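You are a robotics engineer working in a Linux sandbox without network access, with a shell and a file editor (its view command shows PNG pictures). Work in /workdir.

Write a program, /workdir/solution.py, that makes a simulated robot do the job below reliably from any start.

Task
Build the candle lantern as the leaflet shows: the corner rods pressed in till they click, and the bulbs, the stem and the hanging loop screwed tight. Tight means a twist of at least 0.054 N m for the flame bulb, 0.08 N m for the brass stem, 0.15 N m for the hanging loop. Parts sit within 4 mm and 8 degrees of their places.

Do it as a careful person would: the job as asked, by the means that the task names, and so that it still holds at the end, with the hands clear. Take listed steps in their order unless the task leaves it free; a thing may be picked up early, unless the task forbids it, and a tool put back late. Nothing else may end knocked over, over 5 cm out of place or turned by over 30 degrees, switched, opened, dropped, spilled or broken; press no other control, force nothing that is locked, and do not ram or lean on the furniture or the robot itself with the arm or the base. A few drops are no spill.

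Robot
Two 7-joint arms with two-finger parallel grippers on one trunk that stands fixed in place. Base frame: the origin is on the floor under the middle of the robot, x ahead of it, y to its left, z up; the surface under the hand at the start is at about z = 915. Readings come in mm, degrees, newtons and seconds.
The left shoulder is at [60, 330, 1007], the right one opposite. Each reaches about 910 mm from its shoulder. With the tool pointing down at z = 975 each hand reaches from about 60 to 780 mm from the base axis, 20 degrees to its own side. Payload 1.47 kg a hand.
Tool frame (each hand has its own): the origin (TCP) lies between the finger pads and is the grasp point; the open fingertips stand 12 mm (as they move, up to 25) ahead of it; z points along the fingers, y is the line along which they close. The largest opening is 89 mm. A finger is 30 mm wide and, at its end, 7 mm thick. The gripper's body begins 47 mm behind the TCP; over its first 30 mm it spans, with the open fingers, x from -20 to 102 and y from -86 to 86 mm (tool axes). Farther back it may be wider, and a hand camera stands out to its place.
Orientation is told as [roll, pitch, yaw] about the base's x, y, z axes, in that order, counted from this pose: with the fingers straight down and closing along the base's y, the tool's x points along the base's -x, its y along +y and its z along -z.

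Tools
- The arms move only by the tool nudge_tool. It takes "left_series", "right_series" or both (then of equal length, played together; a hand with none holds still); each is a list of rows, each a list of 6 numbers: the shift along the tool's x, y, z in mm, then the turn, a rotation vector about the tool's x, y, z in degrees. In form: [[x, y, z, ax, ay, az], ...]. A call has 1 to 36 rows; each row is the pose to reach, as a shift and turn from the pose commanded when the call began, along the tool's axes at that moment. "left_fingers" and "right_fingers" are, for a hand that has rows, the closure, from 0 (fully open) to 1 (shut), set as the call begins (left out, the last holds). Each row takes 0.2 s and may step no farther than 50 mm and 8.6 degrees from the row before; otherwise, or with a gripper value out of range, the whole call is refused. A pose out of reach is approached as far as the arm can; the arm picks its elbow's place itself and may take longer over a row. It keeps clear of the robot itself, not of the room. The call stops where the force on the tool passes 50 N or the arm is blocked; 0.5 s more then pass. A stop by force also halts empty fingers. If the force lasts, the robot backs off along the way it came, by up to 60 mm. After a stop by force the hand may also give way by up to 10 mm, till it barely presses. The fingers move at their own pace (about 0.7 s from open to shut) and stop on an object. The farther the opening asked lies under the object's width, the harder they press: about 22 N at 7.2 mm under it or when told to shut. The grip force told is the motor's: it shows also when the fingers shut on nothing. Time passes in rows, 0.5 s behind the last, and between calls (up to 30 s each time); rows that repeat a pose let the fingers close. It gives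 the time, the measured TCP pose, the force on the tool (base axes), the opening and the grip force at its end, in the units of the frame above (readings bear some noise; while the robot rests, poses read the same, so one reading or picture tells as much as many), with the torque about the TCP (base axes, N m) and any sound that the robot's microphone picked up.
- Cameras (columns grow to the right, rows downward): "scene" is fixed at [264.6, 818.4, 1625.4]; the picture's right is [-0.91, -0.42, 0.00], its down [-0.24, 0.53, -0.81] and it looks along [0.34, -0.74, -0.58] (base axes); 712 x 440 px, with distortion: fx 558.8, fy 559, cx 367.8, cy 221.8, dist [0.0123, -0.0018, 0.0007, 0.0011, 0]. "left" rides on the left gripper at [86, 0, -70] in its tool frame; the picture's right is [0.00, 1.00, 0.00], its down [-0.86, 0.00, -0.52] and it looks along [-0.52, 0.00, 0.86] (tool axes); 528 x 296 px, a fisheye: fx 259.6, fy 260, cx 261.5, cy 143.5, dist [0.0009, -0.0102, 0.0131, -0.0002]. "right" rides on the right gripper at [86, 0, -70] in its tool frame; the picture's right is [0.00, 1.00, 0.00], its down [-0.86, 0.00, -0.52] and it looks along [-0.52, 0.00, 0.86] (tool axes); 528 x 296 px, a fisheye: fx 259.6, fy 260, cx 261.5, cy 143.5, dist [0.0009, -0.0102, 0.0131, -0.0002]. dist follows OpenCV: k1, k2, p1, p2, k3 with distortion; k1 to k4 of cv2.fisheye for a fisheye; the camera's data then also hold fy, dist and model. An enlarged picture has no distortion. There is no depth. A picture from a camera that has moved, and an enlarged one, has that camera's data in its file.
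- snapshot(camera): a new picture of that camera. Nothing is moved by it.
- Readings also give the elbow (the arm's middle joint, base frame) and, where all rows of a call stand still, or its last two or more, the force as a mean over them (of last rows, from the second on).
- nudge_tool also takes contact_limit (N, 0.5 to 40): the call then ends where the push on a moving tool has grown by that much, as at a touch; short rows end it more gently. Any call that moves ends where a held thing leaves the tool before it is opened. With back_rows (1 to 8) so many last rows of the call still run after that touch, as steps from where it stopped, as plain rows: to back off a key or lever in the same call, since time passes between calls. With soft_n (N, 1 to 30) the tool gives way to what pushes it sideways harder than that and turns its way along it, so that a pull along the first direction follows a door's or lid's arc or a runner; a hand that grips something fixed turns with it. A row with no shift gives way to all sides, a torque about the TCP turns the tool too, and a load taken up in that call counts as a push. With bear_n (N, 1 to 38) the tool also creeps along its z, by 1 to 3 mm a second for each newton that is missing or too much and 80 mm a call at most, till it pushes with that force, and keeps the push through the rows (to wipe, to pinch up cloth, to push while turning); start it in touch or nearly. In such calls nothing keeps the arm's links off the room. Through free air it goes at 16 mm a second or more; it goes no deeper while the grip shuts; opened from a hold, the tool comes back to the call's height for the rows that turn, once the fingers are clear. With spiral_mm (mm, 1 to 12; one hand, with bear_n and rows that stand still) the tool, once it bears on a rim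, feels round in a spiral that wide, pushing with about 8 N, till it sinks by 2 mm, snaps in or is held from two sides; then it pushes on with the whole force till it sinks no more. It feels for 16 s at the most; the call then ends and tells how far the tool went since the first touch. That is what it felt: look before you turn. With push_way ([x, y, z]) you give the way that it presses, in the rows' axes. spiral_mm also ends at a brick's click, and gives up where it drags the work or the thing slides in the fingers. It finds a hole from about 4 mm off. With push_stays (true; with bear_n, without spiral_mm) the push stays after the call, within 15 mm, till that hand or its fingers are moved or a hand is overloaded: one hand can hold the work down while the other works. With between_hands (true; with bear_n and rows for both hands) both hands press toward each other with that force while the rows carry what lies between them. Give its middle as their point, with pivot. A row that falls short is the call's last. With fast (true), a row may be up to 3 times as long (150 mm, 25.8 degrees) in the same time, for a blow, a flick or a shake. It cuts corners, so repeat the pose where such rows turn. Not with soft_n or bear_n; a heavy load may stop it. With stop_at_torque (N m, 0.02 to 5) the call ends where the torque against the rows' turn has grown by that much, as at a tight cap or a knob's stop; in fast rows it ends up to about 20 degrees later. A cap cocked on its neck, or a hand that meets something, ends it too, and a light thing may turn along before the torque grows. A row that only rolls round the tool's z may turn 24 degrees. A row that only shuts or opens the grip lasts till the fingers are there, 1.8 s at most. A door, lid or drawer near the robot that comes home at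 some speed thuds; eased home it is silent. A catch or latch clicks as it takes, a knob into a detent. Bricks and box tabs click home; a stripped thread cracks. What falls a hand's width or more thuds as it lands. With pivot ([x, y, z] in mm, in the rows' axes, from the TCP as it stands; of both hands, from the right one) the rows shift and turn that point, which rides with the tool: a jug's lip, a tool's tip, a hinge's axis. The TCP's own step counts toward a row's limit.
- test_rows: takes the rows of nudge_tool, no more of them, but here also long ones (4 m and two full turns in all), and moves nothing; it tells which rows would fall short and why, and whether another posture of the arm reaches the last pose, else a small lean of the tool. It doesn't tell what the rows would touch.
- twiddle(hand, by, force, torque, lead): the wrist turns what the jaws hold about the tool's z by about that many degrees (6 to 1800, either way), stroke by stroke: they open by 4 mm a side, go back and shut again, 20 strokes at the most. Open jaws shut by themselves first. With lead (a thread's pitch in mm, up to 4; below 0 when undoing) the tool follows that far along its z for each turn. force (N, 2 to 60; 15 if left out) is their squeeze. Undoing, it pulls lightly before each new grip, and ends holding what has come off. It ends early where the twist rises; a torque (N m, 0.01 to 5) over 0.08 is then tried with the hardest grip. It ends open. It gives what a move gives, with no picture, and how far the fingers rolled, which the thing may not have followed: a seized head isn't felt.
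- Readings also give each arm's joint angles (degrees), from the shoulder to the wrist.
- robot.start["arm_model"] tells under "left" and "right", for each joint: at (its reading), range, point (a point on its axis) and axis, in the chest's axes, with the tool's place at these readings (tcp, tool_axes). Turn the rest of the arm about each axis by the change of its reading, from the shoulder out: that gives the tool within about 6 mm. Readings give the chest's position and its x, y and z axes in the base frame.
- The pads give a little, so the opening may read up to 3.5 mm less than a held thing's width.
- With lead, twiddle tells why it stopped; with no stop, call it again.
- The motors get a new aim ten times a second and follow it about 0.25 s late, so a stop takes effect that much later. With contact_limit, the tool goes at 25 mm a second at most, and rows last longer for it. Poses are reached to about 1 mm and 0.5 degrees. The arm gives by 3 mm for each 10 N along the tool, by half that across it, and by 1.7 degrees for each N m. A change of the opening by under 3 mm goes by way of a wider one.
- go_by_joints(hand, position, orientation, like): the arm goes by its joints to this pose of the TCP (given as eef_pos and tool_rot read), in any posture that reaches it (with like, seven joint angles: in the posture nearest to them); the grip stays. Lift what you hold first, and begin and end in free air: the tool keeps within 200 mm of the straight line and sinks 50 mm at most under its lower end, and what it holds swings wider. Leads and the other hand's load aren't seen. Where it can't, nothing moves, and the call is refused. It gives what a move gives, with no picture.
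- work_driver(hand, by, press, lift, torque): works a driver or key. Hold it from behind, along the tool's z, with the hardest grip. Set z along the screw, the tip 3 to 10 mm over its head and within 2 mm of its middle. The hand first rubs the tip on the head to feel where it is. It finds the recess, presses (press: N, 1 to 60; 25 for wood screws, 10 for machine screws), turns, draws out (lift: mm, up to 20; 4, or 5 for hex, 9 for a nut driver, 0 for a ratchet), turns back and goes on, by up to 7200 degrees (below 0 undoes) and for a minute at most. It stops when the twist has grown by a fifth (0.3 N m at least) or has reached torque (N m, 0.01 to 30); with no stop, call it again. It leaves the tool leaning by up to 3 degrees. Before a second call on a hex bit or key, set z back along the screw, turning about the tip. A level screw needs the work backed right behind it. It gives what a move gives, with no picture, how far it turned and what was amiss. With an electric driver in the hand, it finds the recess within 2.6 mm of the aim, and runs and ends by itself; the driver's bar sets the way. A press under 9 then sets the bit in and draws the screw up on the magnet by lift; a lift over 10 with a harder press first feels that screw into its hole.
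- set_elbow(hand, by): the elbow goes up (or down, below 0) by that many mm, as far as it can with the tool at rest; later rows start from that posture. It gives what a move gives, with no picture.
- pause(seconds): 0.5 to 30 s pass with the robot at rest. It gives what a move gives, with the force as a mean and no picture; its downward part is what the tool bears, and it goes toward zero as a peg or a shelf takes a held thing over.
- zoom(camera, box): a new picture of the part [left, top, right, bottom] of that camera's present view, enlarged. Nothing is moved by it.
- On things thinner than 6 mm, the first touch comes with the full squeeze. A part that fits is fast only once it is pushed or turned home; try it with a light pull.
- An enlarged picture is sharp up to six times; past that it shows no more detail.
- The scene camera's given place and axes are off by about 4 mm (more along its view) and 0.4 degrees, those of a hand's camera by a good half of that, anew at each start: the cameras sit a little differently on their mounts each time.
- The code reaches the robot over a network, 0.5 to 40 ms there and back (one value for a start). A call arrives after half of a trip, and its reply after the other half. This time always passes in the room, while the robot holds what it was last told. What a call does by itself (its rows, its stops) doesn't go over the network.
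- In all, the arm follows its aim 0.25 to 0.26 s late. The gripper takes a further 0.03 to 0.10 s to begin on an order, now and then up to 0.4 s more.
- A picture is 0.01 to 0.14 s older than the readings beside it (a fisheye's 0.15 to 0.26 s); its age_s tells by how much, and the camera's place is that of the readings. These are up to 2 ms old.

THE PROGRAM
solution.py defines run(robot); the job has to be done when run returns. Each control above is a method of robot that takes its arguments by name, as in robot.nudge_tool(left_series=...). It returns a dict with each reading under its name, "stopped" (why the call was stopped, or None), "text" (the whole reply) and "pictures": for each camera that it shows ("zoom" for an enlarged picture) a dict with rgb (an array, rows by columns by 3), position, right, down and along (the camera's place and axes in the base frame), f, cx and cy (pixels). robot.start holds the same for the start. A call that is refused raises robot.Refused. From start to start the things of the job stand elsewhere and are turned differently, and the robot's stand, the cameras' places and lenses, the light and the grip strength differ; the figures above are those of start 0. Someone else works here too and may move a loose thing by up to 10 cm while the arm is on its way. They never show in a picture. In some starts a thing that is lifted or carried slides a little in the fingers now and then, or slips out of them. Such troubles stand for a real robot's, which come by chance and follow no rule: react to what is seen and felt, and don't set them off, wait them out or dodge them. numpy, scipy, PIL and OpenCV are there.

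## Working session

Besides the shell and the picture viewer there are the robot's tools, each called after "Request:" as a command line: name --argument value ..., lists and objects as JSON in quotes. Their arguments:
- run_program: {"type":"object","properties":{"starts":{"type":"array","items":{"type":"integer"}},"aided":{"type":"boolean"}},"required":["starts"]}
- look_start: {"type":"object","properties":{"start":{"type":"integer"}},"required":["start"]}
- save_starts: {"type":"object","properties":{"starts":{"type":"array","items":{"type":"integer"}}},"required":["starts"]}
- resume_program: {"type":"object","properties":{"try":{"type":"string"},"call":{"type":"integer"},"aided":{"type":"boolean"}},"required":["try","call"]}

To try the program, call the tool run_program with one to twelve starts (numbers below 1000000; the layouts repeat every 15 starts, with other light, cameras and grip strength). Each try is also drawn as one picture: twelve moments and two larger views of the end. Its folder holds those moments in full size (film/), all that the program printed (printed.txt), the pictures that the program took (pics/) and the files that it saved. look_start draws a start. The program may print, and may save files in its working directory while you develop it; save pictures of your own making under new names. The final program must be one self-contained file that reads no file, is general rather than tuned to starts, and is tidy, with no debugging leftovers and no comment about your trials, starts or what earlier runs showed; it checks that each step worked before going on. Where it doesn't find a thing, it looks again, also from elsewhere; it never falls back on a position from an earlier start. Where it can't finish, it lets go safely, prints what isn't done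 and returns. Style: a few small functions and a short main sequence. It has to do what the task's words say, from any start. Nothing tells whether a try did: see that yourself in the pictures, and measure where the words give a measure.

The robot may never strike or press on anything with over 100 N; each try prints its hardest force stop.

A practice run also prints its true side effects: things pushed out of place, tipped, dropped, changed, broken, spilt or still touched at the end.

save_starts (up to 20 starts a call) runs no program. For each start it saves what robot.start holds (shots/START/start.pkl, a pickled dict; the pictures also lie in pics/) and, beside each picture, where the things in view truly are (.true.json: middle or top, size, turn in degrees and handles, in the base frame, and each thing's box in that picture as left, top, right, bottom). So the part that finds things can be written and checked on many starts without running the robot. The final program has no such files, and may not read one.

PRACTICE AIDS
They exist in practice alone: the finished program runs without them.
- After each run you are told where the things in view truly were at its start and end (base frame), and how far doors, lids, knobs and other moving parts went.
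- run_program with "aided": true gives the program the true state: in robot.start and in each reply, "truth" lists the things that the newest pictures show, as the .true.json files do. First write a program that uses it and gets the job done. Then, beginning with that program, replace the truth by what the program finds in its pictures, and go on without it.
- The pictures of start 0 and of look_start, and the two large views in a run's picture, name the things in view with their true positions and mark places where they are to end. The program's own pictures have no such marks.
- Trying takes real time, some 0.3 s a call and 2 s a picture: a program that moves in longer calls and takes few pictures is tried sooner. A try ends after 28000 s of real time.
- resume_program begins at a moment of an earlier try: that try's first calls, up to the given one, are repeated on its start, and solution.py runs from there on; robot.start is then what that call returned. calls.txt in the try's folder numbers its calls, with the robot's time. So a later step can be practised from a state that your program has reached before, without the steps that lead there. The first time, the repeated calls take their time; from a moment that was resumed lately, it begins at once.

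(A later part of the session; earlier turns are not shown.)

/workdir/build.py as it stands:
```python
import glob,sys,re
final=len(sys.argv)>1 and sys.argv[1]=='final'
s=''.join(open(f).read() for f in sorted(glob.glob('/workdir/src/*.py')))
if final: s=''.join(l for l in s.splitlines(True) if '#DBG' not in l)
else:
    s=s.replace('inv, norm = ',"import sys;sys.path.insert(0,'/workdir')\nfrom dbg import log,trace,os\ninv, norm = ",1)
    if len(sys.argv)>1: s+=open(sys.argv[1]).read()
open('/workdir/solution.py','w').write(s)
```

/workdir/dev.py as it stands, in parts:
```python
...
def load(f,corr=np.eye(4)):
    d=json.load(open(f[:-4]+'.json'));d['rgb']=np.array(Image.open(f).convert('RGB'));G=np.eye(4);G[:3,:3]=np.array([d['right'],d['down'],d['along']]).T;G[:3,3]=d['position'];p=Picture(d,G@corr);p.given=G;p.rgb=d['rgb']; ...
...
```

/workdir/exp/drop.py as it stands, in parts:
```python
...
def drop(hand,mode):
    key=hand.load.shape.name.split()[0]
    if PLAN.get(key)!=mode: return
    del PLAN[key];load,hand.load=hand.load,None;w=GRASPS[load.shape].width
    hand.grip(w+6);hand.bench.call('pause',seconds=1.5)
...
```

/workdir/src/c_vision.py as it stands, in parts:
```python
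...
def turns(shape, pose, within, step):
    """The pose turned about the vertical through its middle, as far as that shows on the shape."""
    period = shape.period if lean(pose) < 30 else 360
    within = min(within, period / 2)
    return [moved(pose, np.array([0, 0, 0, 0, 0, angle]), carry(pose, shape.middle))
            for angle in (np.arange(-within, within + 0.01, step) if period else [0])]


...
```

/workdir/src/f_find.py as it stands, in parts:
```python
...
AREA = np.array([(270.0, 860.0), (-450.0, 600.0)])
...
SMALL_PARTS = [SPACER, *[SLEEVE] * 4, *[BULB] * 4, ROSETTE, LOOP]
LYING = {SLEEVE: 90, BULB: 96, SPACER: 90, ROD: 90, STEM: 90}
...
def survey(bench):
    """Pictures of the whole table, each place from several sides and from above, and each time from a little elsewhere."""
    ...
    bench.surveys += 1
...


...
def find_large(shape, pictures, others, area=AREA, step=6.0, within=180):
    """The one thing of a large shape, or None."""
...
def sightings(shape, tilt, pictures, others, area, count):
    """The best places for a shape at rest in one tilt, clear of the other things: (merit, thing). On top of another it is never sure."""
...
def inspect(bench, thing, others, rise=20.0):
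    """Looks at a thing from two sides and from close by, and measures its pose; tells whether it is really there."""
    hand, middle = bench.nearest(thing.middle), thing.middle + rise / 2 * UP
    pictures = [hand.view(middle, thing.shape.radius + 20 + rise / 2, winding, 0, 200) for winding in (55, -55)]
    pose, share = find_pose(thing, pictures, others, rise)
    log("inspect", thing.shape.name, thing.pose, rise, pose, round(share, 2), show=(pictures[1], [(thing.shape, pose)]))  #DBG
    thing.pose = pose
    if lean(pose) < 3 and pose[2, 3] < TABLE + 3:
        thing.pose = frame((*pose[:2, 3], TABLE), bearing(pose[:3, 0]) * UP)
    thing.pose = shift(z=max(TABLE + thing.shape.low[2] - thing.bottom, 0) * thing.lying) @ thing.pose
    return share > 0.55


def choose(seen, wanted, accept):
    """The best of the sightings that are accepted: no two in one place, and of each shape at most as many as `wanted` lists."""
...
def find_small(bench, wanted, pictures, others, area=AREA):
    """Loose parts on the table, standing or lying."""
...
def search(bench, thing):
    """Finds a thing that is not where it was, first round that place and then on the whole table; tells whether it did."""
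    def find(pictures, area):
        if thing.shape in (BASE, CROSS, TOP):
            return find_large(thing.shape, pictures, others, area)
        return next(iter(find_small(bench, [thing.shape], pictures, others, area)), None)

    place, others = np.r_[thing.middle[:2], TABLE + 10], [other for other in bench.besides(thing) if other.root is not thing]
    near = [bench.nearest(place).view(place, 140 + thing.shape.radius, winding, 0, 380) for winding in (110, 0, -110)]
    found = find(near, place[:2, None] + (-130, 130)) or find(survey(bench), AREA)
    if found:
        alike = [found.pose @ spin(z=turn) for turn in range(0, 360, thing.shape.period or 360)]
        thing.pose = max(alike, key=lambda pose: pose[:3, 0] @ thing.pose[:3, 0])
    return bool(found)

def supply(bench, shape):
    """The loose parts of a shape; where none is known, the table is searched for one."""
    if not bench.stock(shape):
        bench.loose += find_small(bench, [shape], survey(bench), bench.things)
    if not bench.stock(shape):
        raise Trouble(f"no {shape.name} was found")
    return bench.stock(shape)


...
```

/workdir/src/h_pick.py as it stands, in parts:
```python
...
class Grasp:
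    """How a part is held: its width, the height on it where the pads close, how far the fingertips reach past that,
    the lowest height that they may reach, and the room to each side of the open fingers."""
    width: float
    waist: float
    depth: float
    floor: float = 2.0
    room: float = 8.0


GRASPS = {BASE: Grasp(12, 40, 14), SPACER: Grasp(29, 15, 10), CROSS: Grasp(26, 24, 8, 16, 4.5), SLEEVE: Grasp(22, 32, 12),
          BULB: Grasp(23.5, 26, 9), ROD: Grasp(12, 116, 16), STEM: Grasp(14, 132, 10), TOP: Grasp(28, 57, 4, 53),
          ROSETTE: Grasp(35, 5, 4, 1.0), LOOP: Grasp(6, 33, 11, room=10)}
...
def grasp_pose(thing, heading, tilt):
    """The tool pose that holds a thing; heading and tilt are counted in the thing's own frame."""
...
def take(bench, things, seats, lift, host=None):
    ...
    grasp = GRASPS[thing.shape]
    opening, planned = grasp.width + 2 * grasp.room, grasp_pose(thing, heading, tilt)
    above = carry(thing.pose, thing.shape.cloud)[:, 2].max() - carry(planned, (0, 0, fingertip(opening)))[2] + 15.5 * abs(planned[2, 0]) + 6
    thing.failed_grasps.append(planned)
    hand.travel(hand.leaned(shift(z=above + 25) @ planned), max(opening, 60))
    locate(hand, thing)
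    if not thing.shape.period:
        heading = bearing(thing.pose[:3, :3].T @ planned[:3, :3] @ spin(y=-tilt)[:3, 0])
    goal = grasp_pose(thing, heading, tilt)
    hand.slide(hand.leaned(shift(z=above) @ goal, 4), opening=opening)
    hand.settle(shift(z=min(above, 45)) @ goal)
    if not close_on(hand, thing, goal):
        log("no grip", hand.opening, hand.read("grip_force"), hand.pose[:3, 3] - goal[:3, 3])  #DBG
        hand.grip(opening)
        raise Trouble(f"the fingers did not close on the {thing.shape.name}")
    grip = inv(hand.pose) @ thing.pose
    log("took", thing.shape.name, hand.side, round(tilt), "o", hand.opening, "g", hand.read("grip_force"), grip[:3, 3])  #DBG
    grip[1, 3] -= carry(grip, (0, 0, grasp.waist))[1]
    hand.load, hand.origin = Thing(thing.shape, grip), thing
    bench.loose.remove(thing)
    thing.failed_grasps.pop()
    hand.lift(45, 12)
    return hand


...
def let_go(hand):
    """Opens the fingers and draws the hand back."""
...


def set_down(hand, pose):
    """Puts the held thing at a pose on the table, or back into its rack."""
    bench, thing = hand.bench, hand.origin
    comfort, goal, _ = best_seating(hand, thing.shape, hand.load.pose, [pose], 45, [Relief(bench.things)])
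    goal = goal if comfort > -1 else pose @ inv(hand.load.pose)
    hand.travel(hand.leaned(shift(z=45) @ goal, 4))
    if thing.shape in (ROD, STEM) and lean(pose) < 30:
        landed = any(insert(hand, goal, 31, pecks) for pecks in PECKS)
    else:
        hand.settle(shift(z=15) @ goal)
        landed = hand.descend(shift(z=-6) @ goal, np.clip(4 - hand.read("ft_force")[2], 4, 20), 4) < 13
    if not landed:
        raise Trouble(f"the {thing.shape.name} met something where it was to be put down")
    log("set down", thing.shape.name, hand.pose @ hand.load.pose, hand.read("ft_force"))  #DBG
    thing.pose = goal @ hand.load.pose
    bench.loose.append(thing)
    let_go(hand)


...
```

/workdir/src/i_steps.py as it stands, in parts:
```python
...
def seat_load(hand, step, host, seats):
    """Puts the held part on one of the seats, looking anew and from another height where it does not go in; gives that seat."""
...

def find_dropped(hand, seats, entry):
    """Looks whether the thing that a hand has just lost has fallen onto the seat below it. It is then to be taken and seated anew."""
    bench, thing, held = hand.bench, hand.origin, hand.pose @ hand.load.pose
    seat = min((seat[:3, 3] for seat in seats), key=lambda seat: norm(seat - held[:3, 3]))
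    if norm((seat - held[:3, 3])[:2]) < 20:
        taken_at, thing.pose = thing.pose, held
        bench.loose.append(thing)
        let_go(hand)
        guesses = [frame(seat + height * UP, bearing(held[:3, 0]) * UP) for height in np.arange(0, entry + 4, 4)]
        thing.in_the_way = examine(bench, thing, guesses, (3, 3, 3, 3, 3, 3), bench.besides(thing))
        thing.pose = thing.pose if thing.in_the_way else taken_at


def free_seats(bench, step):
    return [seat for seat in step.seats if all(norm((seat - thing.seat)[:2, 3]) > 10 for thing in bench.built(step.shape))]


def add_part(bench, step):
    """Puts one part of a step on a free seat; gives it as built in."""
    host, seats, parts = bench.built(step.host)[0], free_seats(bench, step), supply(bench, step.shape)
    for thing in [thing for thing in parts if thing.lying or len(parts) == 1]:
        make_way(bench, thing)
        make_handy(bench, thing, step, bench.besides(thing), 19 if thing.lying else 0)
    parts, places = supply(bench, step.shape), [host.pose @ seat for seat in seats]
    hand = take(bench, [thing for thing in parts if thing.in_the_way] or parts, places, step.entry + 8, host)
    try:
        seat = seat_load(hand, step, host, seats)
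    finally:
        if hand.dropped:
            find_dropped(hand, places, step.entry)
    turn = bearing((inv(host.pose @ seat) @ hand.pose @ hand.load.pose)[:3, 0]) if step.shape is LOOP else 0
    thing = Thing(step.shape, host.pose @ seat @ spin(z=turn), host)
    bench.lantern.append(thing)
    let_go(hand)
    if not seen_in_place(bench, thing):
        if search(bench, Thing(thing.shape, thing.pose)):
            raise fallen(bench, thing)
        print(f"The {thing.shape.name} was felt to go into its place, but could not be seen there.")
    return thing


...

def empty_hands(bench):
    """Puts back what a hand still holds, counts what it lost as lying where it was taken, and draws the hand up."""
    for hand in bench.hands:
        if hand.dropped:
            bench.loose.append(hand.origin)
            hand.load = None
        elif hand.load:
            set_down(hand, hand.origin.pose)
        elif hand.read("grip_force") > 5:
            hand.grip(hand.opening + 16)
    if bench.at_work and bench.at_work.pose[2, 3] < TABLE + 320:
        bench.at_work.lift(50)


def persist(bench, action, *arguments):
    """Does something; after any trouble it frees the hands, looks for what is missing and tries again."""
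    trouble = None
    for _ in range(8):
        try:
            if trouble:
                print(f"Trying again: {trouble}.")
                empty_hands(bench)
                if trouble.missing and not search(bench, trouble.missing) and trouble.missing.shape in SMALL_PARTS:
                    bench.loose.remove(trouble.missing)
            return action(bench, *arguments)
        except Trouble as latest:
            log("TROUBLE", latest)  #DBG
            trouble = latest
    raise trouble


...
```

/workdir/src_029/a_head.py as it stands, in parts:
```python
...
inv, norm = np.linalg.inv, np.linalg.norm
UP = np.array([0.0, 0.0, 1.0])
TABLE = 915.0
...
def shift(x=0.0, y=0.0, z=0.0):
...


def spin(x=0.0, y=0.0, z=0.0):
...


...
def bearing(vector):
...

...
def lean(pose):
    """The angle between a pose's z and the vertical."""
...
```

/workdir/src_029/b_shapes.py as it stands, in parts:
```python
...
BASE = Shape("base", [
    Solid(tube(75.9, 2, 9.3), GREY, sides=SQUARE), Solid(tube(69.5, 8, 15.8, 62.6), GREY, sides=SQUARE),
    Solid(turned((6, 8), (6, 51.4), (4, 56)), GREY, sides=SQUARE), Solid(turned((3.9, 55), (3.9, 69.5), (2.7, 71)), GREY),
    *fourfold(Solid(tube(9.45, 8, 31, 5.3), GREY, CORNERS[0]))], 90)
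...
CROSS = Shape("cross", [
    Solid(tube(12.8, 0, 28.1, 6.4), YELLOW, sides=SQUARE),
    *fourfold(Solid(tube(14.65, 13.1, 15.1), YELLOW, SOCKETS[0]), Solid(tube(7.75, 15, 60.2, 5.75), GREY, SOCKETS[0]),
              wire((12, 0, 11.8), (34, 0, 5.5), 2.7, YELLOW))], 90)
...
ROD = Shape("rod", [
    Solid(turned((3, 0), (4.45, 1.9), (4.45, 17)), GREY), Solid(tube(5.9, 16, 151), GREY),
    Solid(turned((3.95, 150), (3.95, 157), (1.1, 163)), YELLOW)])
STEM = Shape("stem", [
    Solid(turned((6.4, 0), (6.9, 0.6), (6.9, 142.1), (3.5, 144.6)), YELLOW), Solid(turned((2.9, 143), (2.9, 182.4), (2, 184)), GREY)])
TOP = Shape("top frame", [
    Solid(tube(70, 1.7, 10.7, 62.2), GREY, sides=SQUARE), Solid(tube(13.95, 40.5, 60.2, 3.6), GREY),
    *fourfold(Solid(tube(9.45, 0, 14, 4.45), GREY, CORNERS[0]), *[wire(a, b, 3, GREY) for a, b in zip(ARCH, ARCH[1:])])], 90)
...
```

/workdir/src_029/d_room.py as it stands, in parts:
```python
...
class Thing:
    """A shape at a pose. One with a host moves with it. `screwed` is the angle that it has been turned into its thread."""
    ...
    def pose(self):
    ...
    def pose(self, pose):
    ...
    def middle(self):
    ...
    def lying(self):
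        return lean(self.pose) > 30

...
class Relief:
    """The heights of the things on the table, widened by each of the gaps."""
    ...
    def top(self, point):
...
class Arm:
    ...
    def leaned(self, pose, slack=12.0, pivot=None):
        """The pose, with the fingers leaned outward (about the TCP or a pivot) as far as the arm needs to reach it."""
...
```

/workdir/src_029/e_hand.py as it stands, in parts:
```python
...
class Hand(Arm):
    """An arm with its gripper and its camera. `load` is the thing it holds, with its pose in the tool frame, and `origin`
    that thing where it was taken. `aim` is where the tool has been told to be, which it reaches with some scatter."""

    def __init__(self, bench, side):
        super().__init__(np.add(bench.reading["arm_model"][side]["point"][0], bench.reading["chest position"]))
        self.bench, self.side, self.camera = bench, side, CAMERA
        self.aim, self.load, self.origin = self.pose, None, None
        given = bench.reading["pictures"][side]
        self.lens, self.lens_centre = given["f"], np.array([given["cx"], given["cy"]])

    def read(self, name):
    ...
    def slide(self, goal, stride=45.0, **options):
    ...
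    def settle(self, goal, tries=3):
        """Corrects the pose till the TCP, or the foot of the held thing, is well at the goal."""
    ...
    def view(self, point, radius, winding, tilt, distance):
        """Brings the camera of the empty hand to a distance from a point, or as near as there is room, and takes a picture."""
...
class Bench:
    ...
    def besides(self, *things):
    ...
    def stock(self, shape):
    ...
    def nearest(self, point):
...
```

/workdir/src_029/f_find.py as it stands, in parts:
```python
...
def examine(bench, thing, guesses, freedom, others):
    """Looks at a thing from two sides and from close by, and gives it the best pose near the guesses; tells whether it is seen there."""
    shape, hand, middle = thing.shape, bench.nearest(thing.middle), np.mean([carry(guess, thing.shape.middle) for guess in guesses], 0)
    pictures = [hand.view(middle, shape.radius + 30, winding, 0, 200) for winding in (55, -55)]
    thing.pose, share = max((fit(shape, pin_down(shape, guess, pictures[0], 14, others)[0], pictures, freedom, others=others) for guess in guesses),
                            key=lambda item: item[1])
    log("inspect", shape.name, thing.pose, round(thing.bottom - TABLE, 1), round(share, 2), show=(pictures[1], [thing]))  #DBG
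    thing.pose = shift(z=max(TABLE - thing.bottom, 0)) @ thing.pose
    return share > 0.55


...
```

```bash
cd /workdir; grep -n "inspect\|small" runs/027_start118/log.txt | head; ls runs/027_start118 | head -40; (time python3 fp.py) 2>&1 | tail -50
```

```text
9:45 77s small [[spacer 1.67 360 21 0] [rosette 1.59 666 7 0] [bulb 1.52 501 -260 0] [bulb 1.5 546 -184 0] [bulb 1.5 333 -220 0] [sleeve 1.45 515 -142 0] [loop 1.43 375 -62 0] [sleeve 1.39 522 -360 0] [sleeve 1.35 750 -125 0] [sleeve 1.22 452 -350 0] [bulb 1.16 452 -350 0] [bulb 1.12 522 -358 0] [bulb 1.08 514 -140 0] [rosette 0.97 360 20 0]]
10:49 114s inspect bulb <828.2,280.0,16.8 y58.1 l94.6> 0.51
11:53 122s inspect bulb <843.9,372.4,15.0 y70.6 l96.5> 0.47
12:59 131s inspect bulb <465.0,95.4,14.7 y178.8 l96.2> 0.35
13:65 141s inspect bulb <464.4,95.8,13.8 y178.5 l95.3> 0.35
14:71 151s inspect bulb <488.2,92.2,13.2 y-174.0 l96.0> 0.3
117:345 715s small [[bulb 1.26 799 -122 0] [bulb 0.84 833 365 0] [bulb 0.82 744 31 0]]
calls.txt
film
film.png
log.txt
o049_inspect.jpg
o053_inspect.jpg
o059_inspect.jpg
o065_inspect.jpg
o071_inspect.jpg
o076_locate.jpg
o091_locate.jpg
o095_locate.jpg
o107_locate.jpg
o111_locate.jpg
o119_host.jpg
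o119_load.jpg
o125_check.jpg
o130_locate.jpg
o144_host.jpg
o144_load.jpg
o151_check.jpg
o154_locate.jpg
o162_host.jpg
o162_load.jpg
o170_check.jpg
o172_locate.jpg
o179_host.jpg
o179_load.jpg
o186_check.jpg
o188_locate.jpg
o196_host.jpg
o196_load.jpg
o201_check.jpg
o203_locate.jpg
o211_host.jpg
o211_load.jpg
o218_check.jpg
o220_locate.jpg
o230_host.jpg
o230_load.jpg
7105 49 bulb [26.1, -50.1, 99.1, 0.57] 0 | <405.7,43.3,21.6 y-45.6 l96.3> mid [388.7  66.6 933.4] bottom 6.6 share 0.82 0s true ([389.0, 67.0, 934.0], 96)
7105 53 rosette [0.0, -0.3, 0.0, 0.48] 0 | <384.6,61.1,-0.8 y2.6 l3.1> mid [384.7  61.2 918.2] bottom -1.7 share 0.57 0s true ([385.0, 61.0, 919.0], 0)
7105 60 rosette [0.0, 0.5, 0.0, 0.17] 0 | <856.4,-423.5,-6.6 y1.5 l1.5> mid [ 856.4 -423.4  912.4] bottom -7.1 share 0.23 0s true ([385.0, 61.0, 919.0], 0)
7107 61 sleeve [0.0, -1.4, 0.0, 0.63] 0 | <667.0,15.8,0.1 y1.0 l0.4> mid [667.   15.9 937.1] bottom 0.1 share 0.91 0s true ([667.0, 16.0, 937.0], 0)
7108 54 bulb [12.4, 10.1, 96.4, 0.64] 0 | <364.2,-361.6,13.5 y24.6 l96.4> mid [ 335.5 -364.1  925.3] bottom -1.5 share 0.82 0s true ([336.0, -364.0, 926.0], 96)
7111 53 bulb [13.2, -173.3, 97.2, 0.65] 0 | <449.8,180.7,13.7 y-147.2 l96.4> mid [478.4 183.8 925.5] bottom -1.4 share 0.86 0s true ([478.0, 184.0, 926.0], 96)
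7111 60 spacer [0.0, 2.4, 0.0, 0.94] 0 | <692.8,-35.5,0.8 y3.5 l0.3> mid [692.8 -35.5 926.8] bottom 0.7 share 0.91 0s true ([693.0, -36.0, 926.0], 0)
7113 64 sleeve [0.0, -1.4, 0.0, 0.66] 0 | <767.6,-1.1,2.0 y-1.5 l0.4> mid [767.5  -1.2 939. ] bottom 1.9 share 0.94 0s true ([767.0, -1.0, 937.0], 0)
7118 49 bulb [16.8, 58.1, 94.6, 0.51] 0 | <841.1,351.5,14.5 y87.3 l95.6> mid [834.5 323.5 926.6] bottom -0.2 share 0.66 0s true ([799.0, -123.0, 944.0], 0)
7118 53 bulb [15.0, 70.6, 96.5, 0.47] 0 | <871.1,425.2,7.3 y-118.3 l67.9> mid [856.  403.  933.2] bottom 3.6 share 0.54 0s true ([799.0, -123.0, 944.0], 0)
7118 59 bulb [14.7, 178.8, 96.2, 0.35] 0 | <456.7,95.1,44.1 y-175.2 l132.9> mid [477.7  97.4 939.4] bottom 3.5 share 0.33 0s true ([546.0, -184.0, 944.0], 0)
8120 61 bulb [20.1, -55.3, 96.4, 0.78] 0 | <405.6,43.6,21.2 y-74.3 l96.3> mid [388.7  66.8 933. ] bottom 6.2 share 0.84 0s true None
8122 51 sleeve [0.0, -1.4, 0.0, 0.58] 0 | <666.9,15.3,-0.2 y-1.2 l0.9> mid [667.1  15.6 936.8] bottom -0.4 share 0.66 0s true None
8123 50 bulb [11.8, 5.6, 96.1, 0.75] 0 | <364.1,-361.3,13.2 y10.3 l96.3> mid [ 335.4 -363.7  925. ] bottom -1.8 share 0.80 0s true None
8123 282 bulb [11.7, 11.6, 95.7, 0.74] 0 | <364.1,-361.3,13.1 y11.5 l95.8> mid [ 335.4 -363.8  925.1] bottom -1.7 share 0.77 0s true None
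8126 49 bulb [12.3, 177.7, 96.1, 0.78] 0 | <449.6,180.8,13.4 y170.1 l95.7> mid [478.2 184.  925.5] bottom -1.3 share 0.81 0s true None
8126 280 bulb [12.5, -172.6, 96.5, 0.79] 0 | <449.7,180.6,13.6 y155.6 l96.3> mid [478.3 183.7 925.4] bottom -1.4 share 0.85 0s true None
8126 301 bulb [12.7, -169.9, 96.6, 0.82] 0 | <449.6,180.7,13.7 y176.1 l96.2> mid [478.2 183.9 925.6] bottom -1.2 share 0.85 0s true None
945 49 bulb [21.5, -50.9, 96.3, 0.79] 0 | <405.7,43.3,21.4 y-46.6 l96.2> mid [388.8  66.6 933.3] bottom 6.5 share 0.79 0s true ([389.0, 66.0, 934.0], 96)
945 81 spacer [61.6, -83.2, 0.1, 0.23] 1 | <551.4,116.2,85.6 y-81.7 l28.3> mid [ 551.4  111.  1010.3] bottom 78.6 share 0.33 2s true ([547.0, 154.0, 935.0], 0)
945 124 spacer [0.0, -2.5, 0.0, 0.23] 0 | <546.7,154.1,8.5 y-3.7 l0.1> mid [546.7 154.1 934.5] bottom 8.4 share 0.97 0s true ([547.0, 154.0, 935.0], 0)
946 130 cross [31.3, 3.3, 0.1, 0.86] 1 | <391.0,135.7,31.3 y3.3 l0.1> mid [391.  135.7 976.4] bottom 31.3 share 0.86 11s true ([391.0, 136.0, 976.0], 0)
946 453 top frame [166.3, 3.1, 0.1, 0.76] 1 | <389.8,135.9,166.2 y3.1 l0.1> mid [ 389.9  135.9 1111.3] bottom 166.0 share 0.76 20s true ([390.0, 136.0, 1111.0], 0)
946 488 rosette [239.1, -100.9, 3.1, 0.39] 1 | <390.4,136.2,239.5 y-100.7 l36.6> mid [ 388.   136.4 1157.7] bottom 229.2 share 0.87 1s true ([388.0, 136.0, 1158.0], 37)
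947 144 sleeve [11.8, 134.1, 90.8, 0.82] 0 | <360.2,-193.4,11.8 y-172.6 l90.7> mid [ 368.3 -213.9  926.5] bottom 0.3 share 0.83 0s true ([368.0, -214.0, 926.0], 90)
947 217 sleeve [11.2, 172.4, 90.6, 0.81] 0 | <360.4,-193.4,11.2 y-171.7 l90.6> mid [ 368.4 -213.9  926. ] bottom -0.2 share 0.81 0s true ([368.0, -214.0, 926.0], 90)
947 230 sleeve [10.8, 87.8, 89.3, 0.84] 0 | <360.4,-193.3,11.4 y-171.1 l90.7> mid [ 368.5 -213.8  926.1] bottom -0.1 share 0.84 0s true ([368.0, -214.0, 926.0], 90)
948 54 bulb [13.8, -0.7, 95.9, 0.77] 0 | <364.4,-361.5,13.8 y-2.8 l95.9> mid [ 335.7 -364.   925.8] bottom -1.0 share 0.77 0s true ([336.0, -364.0, 926.0], 96)
950 67 spacer [8.7, -58.0, 0.2, 0.96] 1 | <528.7,119.4,8.7 y-59.1 l0.2> mid [528.7 119.4 934.7] bottom 8.7 share 0.95 2s true ([529.0, 119.0, 935.0], 0)
950 121 sleeve [46.5, 46.6, 0.2, 0.97] 1 | <529.8,71.9,46.5 y46.9 l0.2> mid [529.9  71.8 983.5] bottom 46.5 share 0.97 2s true ([530.0, 72.0, 983.0], 0)
950 207 bulb [86.9, 33.2, 0.2, 0.92] 1 | <483.7,118.0,86.9 y32.9 l0.2> mid [ 483.6  118.1 1030.9] bottom 86.9 share 0.92 1s true ([484.0, 118.0, 1030.0], 0)
950 441 stem [61.0, 35.8, 0.7, 0.62] 1 | <537.9,126.5,59.2 y37.4 l0.1> mid [ 537.8  126.6 1066.2] bottom 59.2 share 0.81 12s true None
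951 65 bulb [13.5, -175.7, 96.0, 0.79] 0 | <449.6,180.4,13.1 y-170.3 l95.2> mid [478.2 183.7 925.5] bottom -1.3 share 0.82 0s true ([478.0, 184.0, 926.0], 96)
951 159 cross [30.5, -88.3, 0.1, 0.85] 1 | <485.4,35.3,30.5 y-88.3 l0.1> mid [485.4  35.4 975.6] bottom 30.4 share 0.85 10s true ([486.0, 35.0, 976.0], 0)
951 558 top frame [165.7, 1.8, 0.1, 0.74] 1 | <484.6,35.6,165.7 y1.8 l0.1> mid [ 484.7   35.6 1110.8] bottom 165.5 share 0.74 20s true ([485.0, 36.0, 1111.0], 0)

real	0m54.299s
user	1m30.682s
sys	0m0.297s
```

View /workdir/runs/027_start118/o049_inspect.jpg

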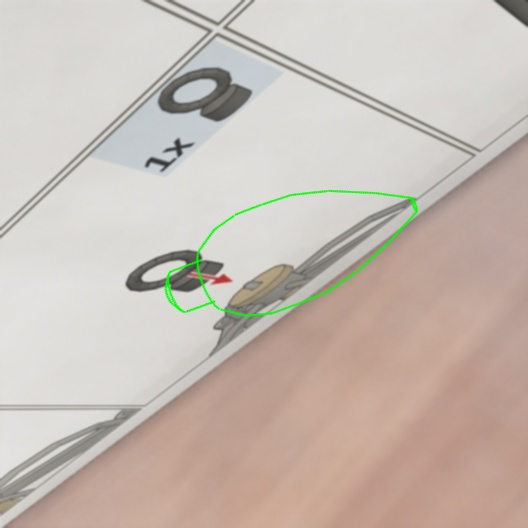

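```bash
cd /workdir; python3 - <<'EOF'
import re
def sub(f,a,b,n=1):
    s=open(f).read(); assert s.count(a)>=1,(f,a); 
    if n==1: assert s.count(a)==1,(f,a,s.count(a))
    open(f,'w').write(s.replace(a,b))
F='src/f_find.py'
sub(F,'''    thing.pose = shift(z=max(TABLE + thing.shape.low[2] - thing.bottom, 0) * thing.lying) @ thing.pose
    return share > 0.55
''','''    thing.pose = shift(z=max(TABLE - thing.bottom, 0)) @ thing.pose
    return share > 0.55 and thing.middle[2] > Relief(bench.fixtures).top(thing.middle)
''')
sub(F,'''        if thing.shape in (BASE, CROSS, TOP):
            return find_large(thing.shape, pictures, others, area)
        return next(iter(find_small(bench, [thing.shape], pictures, others, area)), None)

    place, others = np.r_[thing.middle[:2], TABLE + 10], [other for other in bench.besides(thing) if other.root is not thing]
    near = [bench.nearest(place).view(place, 140 + thing.shape.radius, winding, 0, 380) for winding in (110, 0, -110)]
    found = find(near, place[:2, None] + (-130, 130)) or find(survey(bench), AREA)
    if found:
        alike = [found.pose @ spin(z=turn) for turn in range(0, 360, thing.shape.period or 360)]
''','''        if shape is BASE:
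            return find_large(shape, pictures, others, area)
        seen = [item for tilt in {0, LYING.get(shape, 0)} for item in sightings(shape, tilt, pictures, others, area, 3)]
        log("seen", [(round(merit, 2), *thing.middle[:2].round(), round(lean(thing.pose))) for merit, thing in seen])  #DBG
        return next(iter(choose(seen, [shape], lambda merit, candidate: merit > 0.55 and inspect(bench, candidate, others))), None)

    shape, place = thing.shape, np.r_[thing.middle[:2], TABLE + 10]
    others = [other for other in bench.besides(thing) if other.root is not thing]
    near = [bench.nearest(place).view(place, 140 + shape.radius, winding, 0, 380) for winding in (110, 0, -110)]
    found = find(near, place[:2, None] + (-130, 130)) or find(survey(bench), AREA)
    if found:
        alike = [found.pose @ spin(z=turn) for turn in range(0, 360, shape.period or 360)]
''')
sub(F,'''def supply(bench, shape):''','''def recover(bench, thing):
    """Looks for a missing thing. A small one that is not found is struck off the stock."""
    if not search(bench, thing) and thing.shape in SMALL_PARTS:
        bench.loose.remove(thing)


def supply(bench, shape):''')
sub('src/d_room.py','return lean(self.pose) > 30','return lean(self.pose) > 50')
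sub('src/c_vision.py','period = shape.period if lean(pose) < 30 else 360','period = shape.period if lean(pose) < 8 else 360')
H='src/h_pick.py'
sub(H,'if thing.shape in (ROD, STEM) and lean(pose) < 30:','if thing.shape in (ROD, STEM) and lean(pose) < 8:')
sub(H,'    room: float = 8.0','    room: float = 6.0')
sub(H,'ROD: Grasp(12, 116, 16), STEM: Grasp(14, 132, 10)','ROD: Grasp(12, 116, 16, room=8), STEM: Grasp(14, 132, 10, room=8)')
sub(H,'''    goal = grasp_pose(thing, heading, tilt)
    hand.slide(hand.leaned(shift(z=above) @ goal, 4), opening=opening)
    hand.settle(shift(z=min(above, 45)) @ goal)
''','''    goal, way = grasp_pose(thing, heading, tilt), UP if thing.lying else thing.pose[:3, 2]
    hand.slide(hand.leaned(shift(*above * way / way[2]) @ goal, 4), opening=opening)
    hand.settle(shift(*min(above, 45) * way / way[2]) @ goal)
''')
sub(H,'''    hand.load, hand.origin = Thing(thing.shape, grip), thing
''','''    hand.load, hand.origin, hand.seats = Thing(thing.shape, grip), thing, seats
''')
sub('src/e_hand.py','''`load` is the thing it holds, with its pose in the tool frame, and `origin`
    that thing where it was taken. `aim` is where the tool has been told to be, which it reaches with some scatter."""''','''`load` is the thing it holds, with its pose in the tool frame, `origin` that thing
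    where it was taken, and `seats` where it may go. `aim` is where the tool has been told to be, which it reaches with some scatter."""''')
sub('src/e_hand.py','self.aim, self.load, self.origin = self.pose, None, None','self.aim, self.load, self.origin, self.seats = self.pose, None, None, []')
I='src/i_steps.py'
s=open(I).read()
a=s.index('def find_dropped');b=s.index('def free_seats')
s=s[:a]+s[b:]
open(I,'w').write(s)
sub(I,'''    try:
        seat = seat_load(hand, step, host, seats)
    finally:
        if hand.dropped:
            find_dropped(hand, places, step.entry)
''','''    seat = seat_load(hand, step, host, seats)
''')
sub(I,'''def empty_hands(bench):
    """Puts back what a hand still holds, counts what it lost as lying where it was taken, and draws the hand up."""
    for hand in bench.hands:
        if hand.dropped:
            bench.loose.append(hand.origin)
            hand.load = None
''','''def find_dropped(hand):
    """Finds the thing that a hand has just lost: in its old place or on its seat, if it fell from over that, or else round about."""
    bench, thing, held = hand.bench, hand.origin, hand.pose @ hand.load.pose
    place = min([thing.pose, *hand.seats], key=lambda pose: norm((pose - held)[:2, 3]))
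    thing.pose, thing.in_the_way = held, True
    bench.loose.append(thing)
    let_go(hand)
    if norm((place - held)[:2, 3]) < 25:
        guess = Thing(thing.shape, place @ spin(z=bearing((inv(place) @ held)[:3, 0])))
        if inspect(bench, guess, bench.besides(thing), np.clip((held - place)[2, 3], 20, 64)):
            thing.pose = guess.pose
            return
    recover(bench, thing)


def empty_hands(bench):
    """Puts back what a hand still holds, finds what it has lost, and draws the hand up."""
    for hand in bench.hands:
        if hand.dropped:
            find_dropped(hand)
''')
sub(I,'''                if trouble.missing and not search(bench, trouble.missing) and trouble.missing.shape in SMALL_PARTS:
                    bench.loose.remove(trouble.missing)
''','''                if trouble.missing:
                    recover(bench, trouble.missing)
''')
EOF
grep -n "lying\|lean(" src/*.py | grep -v DBG
```

```text
src/a_head.py:56:def lean(pose):
src/c_vision.py:217:    period = shape.period if lean(pose) < 8 else 360
src/d_room.py:32:    def lying(self):
src/d_room.py:33:        return lean(self.pose) > 50
src/f_find.py:66:    """The thing's pose tipped to all sides by up to an angle, or turned if it is lying, with its lowest point kept at its height."""
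src/f_find.py:69:    axes = np.array([unit(np.cross(axis, UP)), UP / 2] if thing.lying else np.eye(3)[:2])
src/f_find.py:90:    if lean(pose) < 3 and pose[2, 3] < TABLE + 3:
src/f_find.py:107:    """Loose parts on the table, standing or lying."""
src/f_find.py:114:    return choose(seen, wanted, lambda merit, thing: (merit > SURE and not thing.lying) or (merit > 0.7 and inspect(bench, thing, others)))
src/h_pick.py:37:    if not thing.lying:
src/h_pick.py:70:            pose, way = grasp_pose(thing, heading, tilt), (hand, tilt, thing.lying)
src/h_pick.py:78:    return max(options, key=lambda option: option[0] + 25 * bool(option[2] and option[2].lying))
src/h_pick.py:87:    pose, share = fit(thing.shape, pose, [picture], (3, 3, 0.7 * thing.lying, tipping, tipping, 3), others=others)
src/h_pick.py:121:    goal, way = grasp_pose(thing, heading, tilt), UP if thing.lying else thing.pose[:3, 2]
src/h_pick.py:273:    if thing.shape in (ROD, STEM) and lean(pose) < 8:
src/i_steps.py:136:    within = 180 if thing.lying else thing.shape.period / 2
src/i_steps.py:257:    for thing in [thing for thing in parts if thing.lying or len(parts) == 1]:
src/i_steps.py:259:        make_handy(bench, thing, step, bench.besides(thing), 19 if thing.lying else 0)
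```

```bash
cd /workdir; python3 - <<'EOF'
import json,glob
for n in range(15):
    f=glob.glob(f'shots/{n}/pics/*scene*.true.json')
    if not f: print(n,'none');continue
    d=json.load(open(f[0])); d=d if isinstance(d,list) else d.get('things',d)
    print(n,[(t['name'].split()[-1],t['centre'][:2]) for t in d if any(k in t['name'] for k in('base','cross','top','spacer','rosette','stem'))])
EOF
python3 build.py; python3 mock.py 026_start70 028_start126
```

```text
0 [('base', [600.0, 50.0]), ('spacer', [586.0, 245.0]), ('cross', [676.0, 362.0]), ('frame', [440.0, 296.0]), ('rosette', [385.0, 61.0])]
1 [('base', [616.0, 58.0]), ('spacer', [494.0, 198.0]), ('cross', [662.0, 321.0]), ('frame', [432.0, 357.0]), ('rosette', [480.0, 30.0])]
2 [('base', [519.0, 131.0]), ('spacer', [744.0, 132.0]), ('cross', [662.0, 366.0]), ('frame', [464.0, 378.0]), ('rosette', [686.0, 168.0])]
3 [('base', [654.0, -26.0]), ('spacer', [506.0, 0.0]), ('cross', [664.0, 307.0]), ('frame', [455.0, 290.0]), ('rosette', [518.0, -83.0])]
4 [('base', [522.0, 114.0]), ('spacer', [604.0, 253.0]), ('cross', [614.0, 398.0]), ('frame', [420.0, 412.0]), ('rosette', [332.0, 218.0])]
5 [('base', [530.0, 119.0]), ('spacer', [669.0, 151.0]), ('cross', [670.0, 373.0]), ('frame', [501.0, 368.0]), ('rosette', [362.0, 188.0])]
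6 [('base', [542.0, 40.0]), ('spacer', [693.0, -36.0]), ('cross', [631.0, 358.0]), ('frame', [436.0, 288.0]), ('rosette', [397.0, 156.0])]
7 [('base', [622.0, 30.0]), ('spacer', [343.0, 177.0]), ('cross', [681.0, 252.0]), ('frame', [450.0, 349.0]), ('rosette', [453.0, 140.0])]
8 [('base', [624.0, 222.0]), ('spacer', [403.0, 149.0]), ('cross', [657.0, 496.0]), ('frame', [441.0, 512.0]), ('rosette', [350.0, 230.0])]
9 [('base', [579.0, -24.0]), ('spacer', [662.0, 141.0]), ('cross', [666.0, 260.0]), ('frame', [451.0, 268.0]), ('rosette', [358.0, -84.0])]
10 [('base', [625.0, 37.0]), ('spacer', [533.0, 184.0]), ('cross', [712.0, 309.0]), ('frame', [530.0, 344.0]), ('rosette', [768.0, 63.0])]
11 [('base', [455.0, 135.0]), ('spacer', [671.0, 159.0]), ('cross', [661.0, 357.0]), ('frame', [471.0, 398.0]), ('rosette', [744.0, 128.0])]
12 [('base', [514.0, 94.0]), ('spacer', [603.0, 231.0]), ('cross', [659.0, 379.0]), ('frame', [405.0, 339.0]), ('rosette', [539.0, 229.0])]
13 [('base', [521.0, 26.0]), ('spacer', [360.0, 22.0]), ('cross', [617.0, 262.0]), ('frame', [421.0, 209.0]), ('rosette', [667.0, 9.0])]
14 [('base', [550.0, 71.0]), ('spacer', [711.0, 120.0]), ('cross', [676.0, 231.0]), ('frame', [416.0, 332.0]), ('rosette', [325.0, -145.0])]
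The lantern is built.
== 70 34 s
base 30.7 left 0 0; set down base <390.0,150.0,-5.9 y-1.2 l0.0> [-0.4 -0.1 0.3]; rosette 27.1 left 330 20; set down rosette <405.0,-90.0,-4.0 y3.7 l0.0> [-0.4 -0.1 0.3]; spacer 32.6 left 345 0; cross 28.2 left 0 0; sleeve 30 right 45 0; sleeve 30 right 15 0; sleeve 29.9 right 0 0; sleeve 21.8 right 15 36; bulb 30.3 left 300 0; bulb 30.2 left 270 0; bulb 29.8 right 135 0; bulb 23.5 right 15 28; rod 30.8 right 60 0; rod 30.9 right 0 0; rod 30.7 right 60 0; rod 26.7 right 315 12; stem 31.6 right 45 0; top frame 32 left 0 0; rosette 31.3 left 300 0; loop 30.3 left 0 0
The lantern is built.
== 126 46 s
base 30.8 left 0 0; set down base <485.0,35.0,-5.9 y1.3 l0.0> [-0.5 0.2 0.9]; rosette 32.7 left 330 0; set down rosette <505.0,395.0,-4.0 y76.3 l0.0> [-0.5 0.2 0.9]; spacer 29.3 right 30 6; cross 28.3 left 90 0; sleeve 30 right 30 0; sleeve 30 right 15 0; sleeve 28.9 right 150 0; sleeve 23.2 right 15 28; top frame 32.7 left 0 0; set down top frame <425.0,290.0,-3.9 y31.8 l0.0> [-0.5 0.2 0.9]; bulb 19.6 left 359.1 60; set down bulb <517.5,342.9,10.9 y132.7 l96.1> [-0.5 0.2 0.9]; bulb 19.7 left 179.1 -40; bulb 30.4 right 60 0; bulb 30.4 left 315 0; bulb 26.3 right 150 -6; rod 30.7 right 60 0; rod 30.6 right 60 0; rod 30.5 right 60 0; rod 27.8 right 15 6; stem 31.5 right 285 0; top frame 31.8 left 0 0; rosette 30.2 left 285 0; loop 29.9 left 0 0
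```

```bash
cd /workdir; python3 - <<'EOF'
s=open('exp/drop.py').read()
a=s.index('PLANS=');b=s.index('PLAN={}')
s=s[:a]+'''PLANS={(624,222):dict(spacer='lift',rod=.5,rosette='hover'),
 (579,-24):dict(spacer=.8,stem=.5),
 (625,37):dict(sleeve=.5,bulb=.5,rosette=.5,top='lift'),
 (455,135):dict(cross=.4,top=.4),
 (514,94):dict(cross=.7,top=.7),
 (521,26):dict(spacer=.9,stem='lift',rod='lift',loop='lift'),
 (550,71):dict(rod=.8,stem=.85),
 (522,114):dict.fromkeys('cross top'.split(),.8)}
'''+s[b:]
open('exp/drop.py','w').write(s)
EOF
cp -r src src_030; python3 build.py exp/drop.py; python3 -c "import solution"
```

```text
(no output)
```

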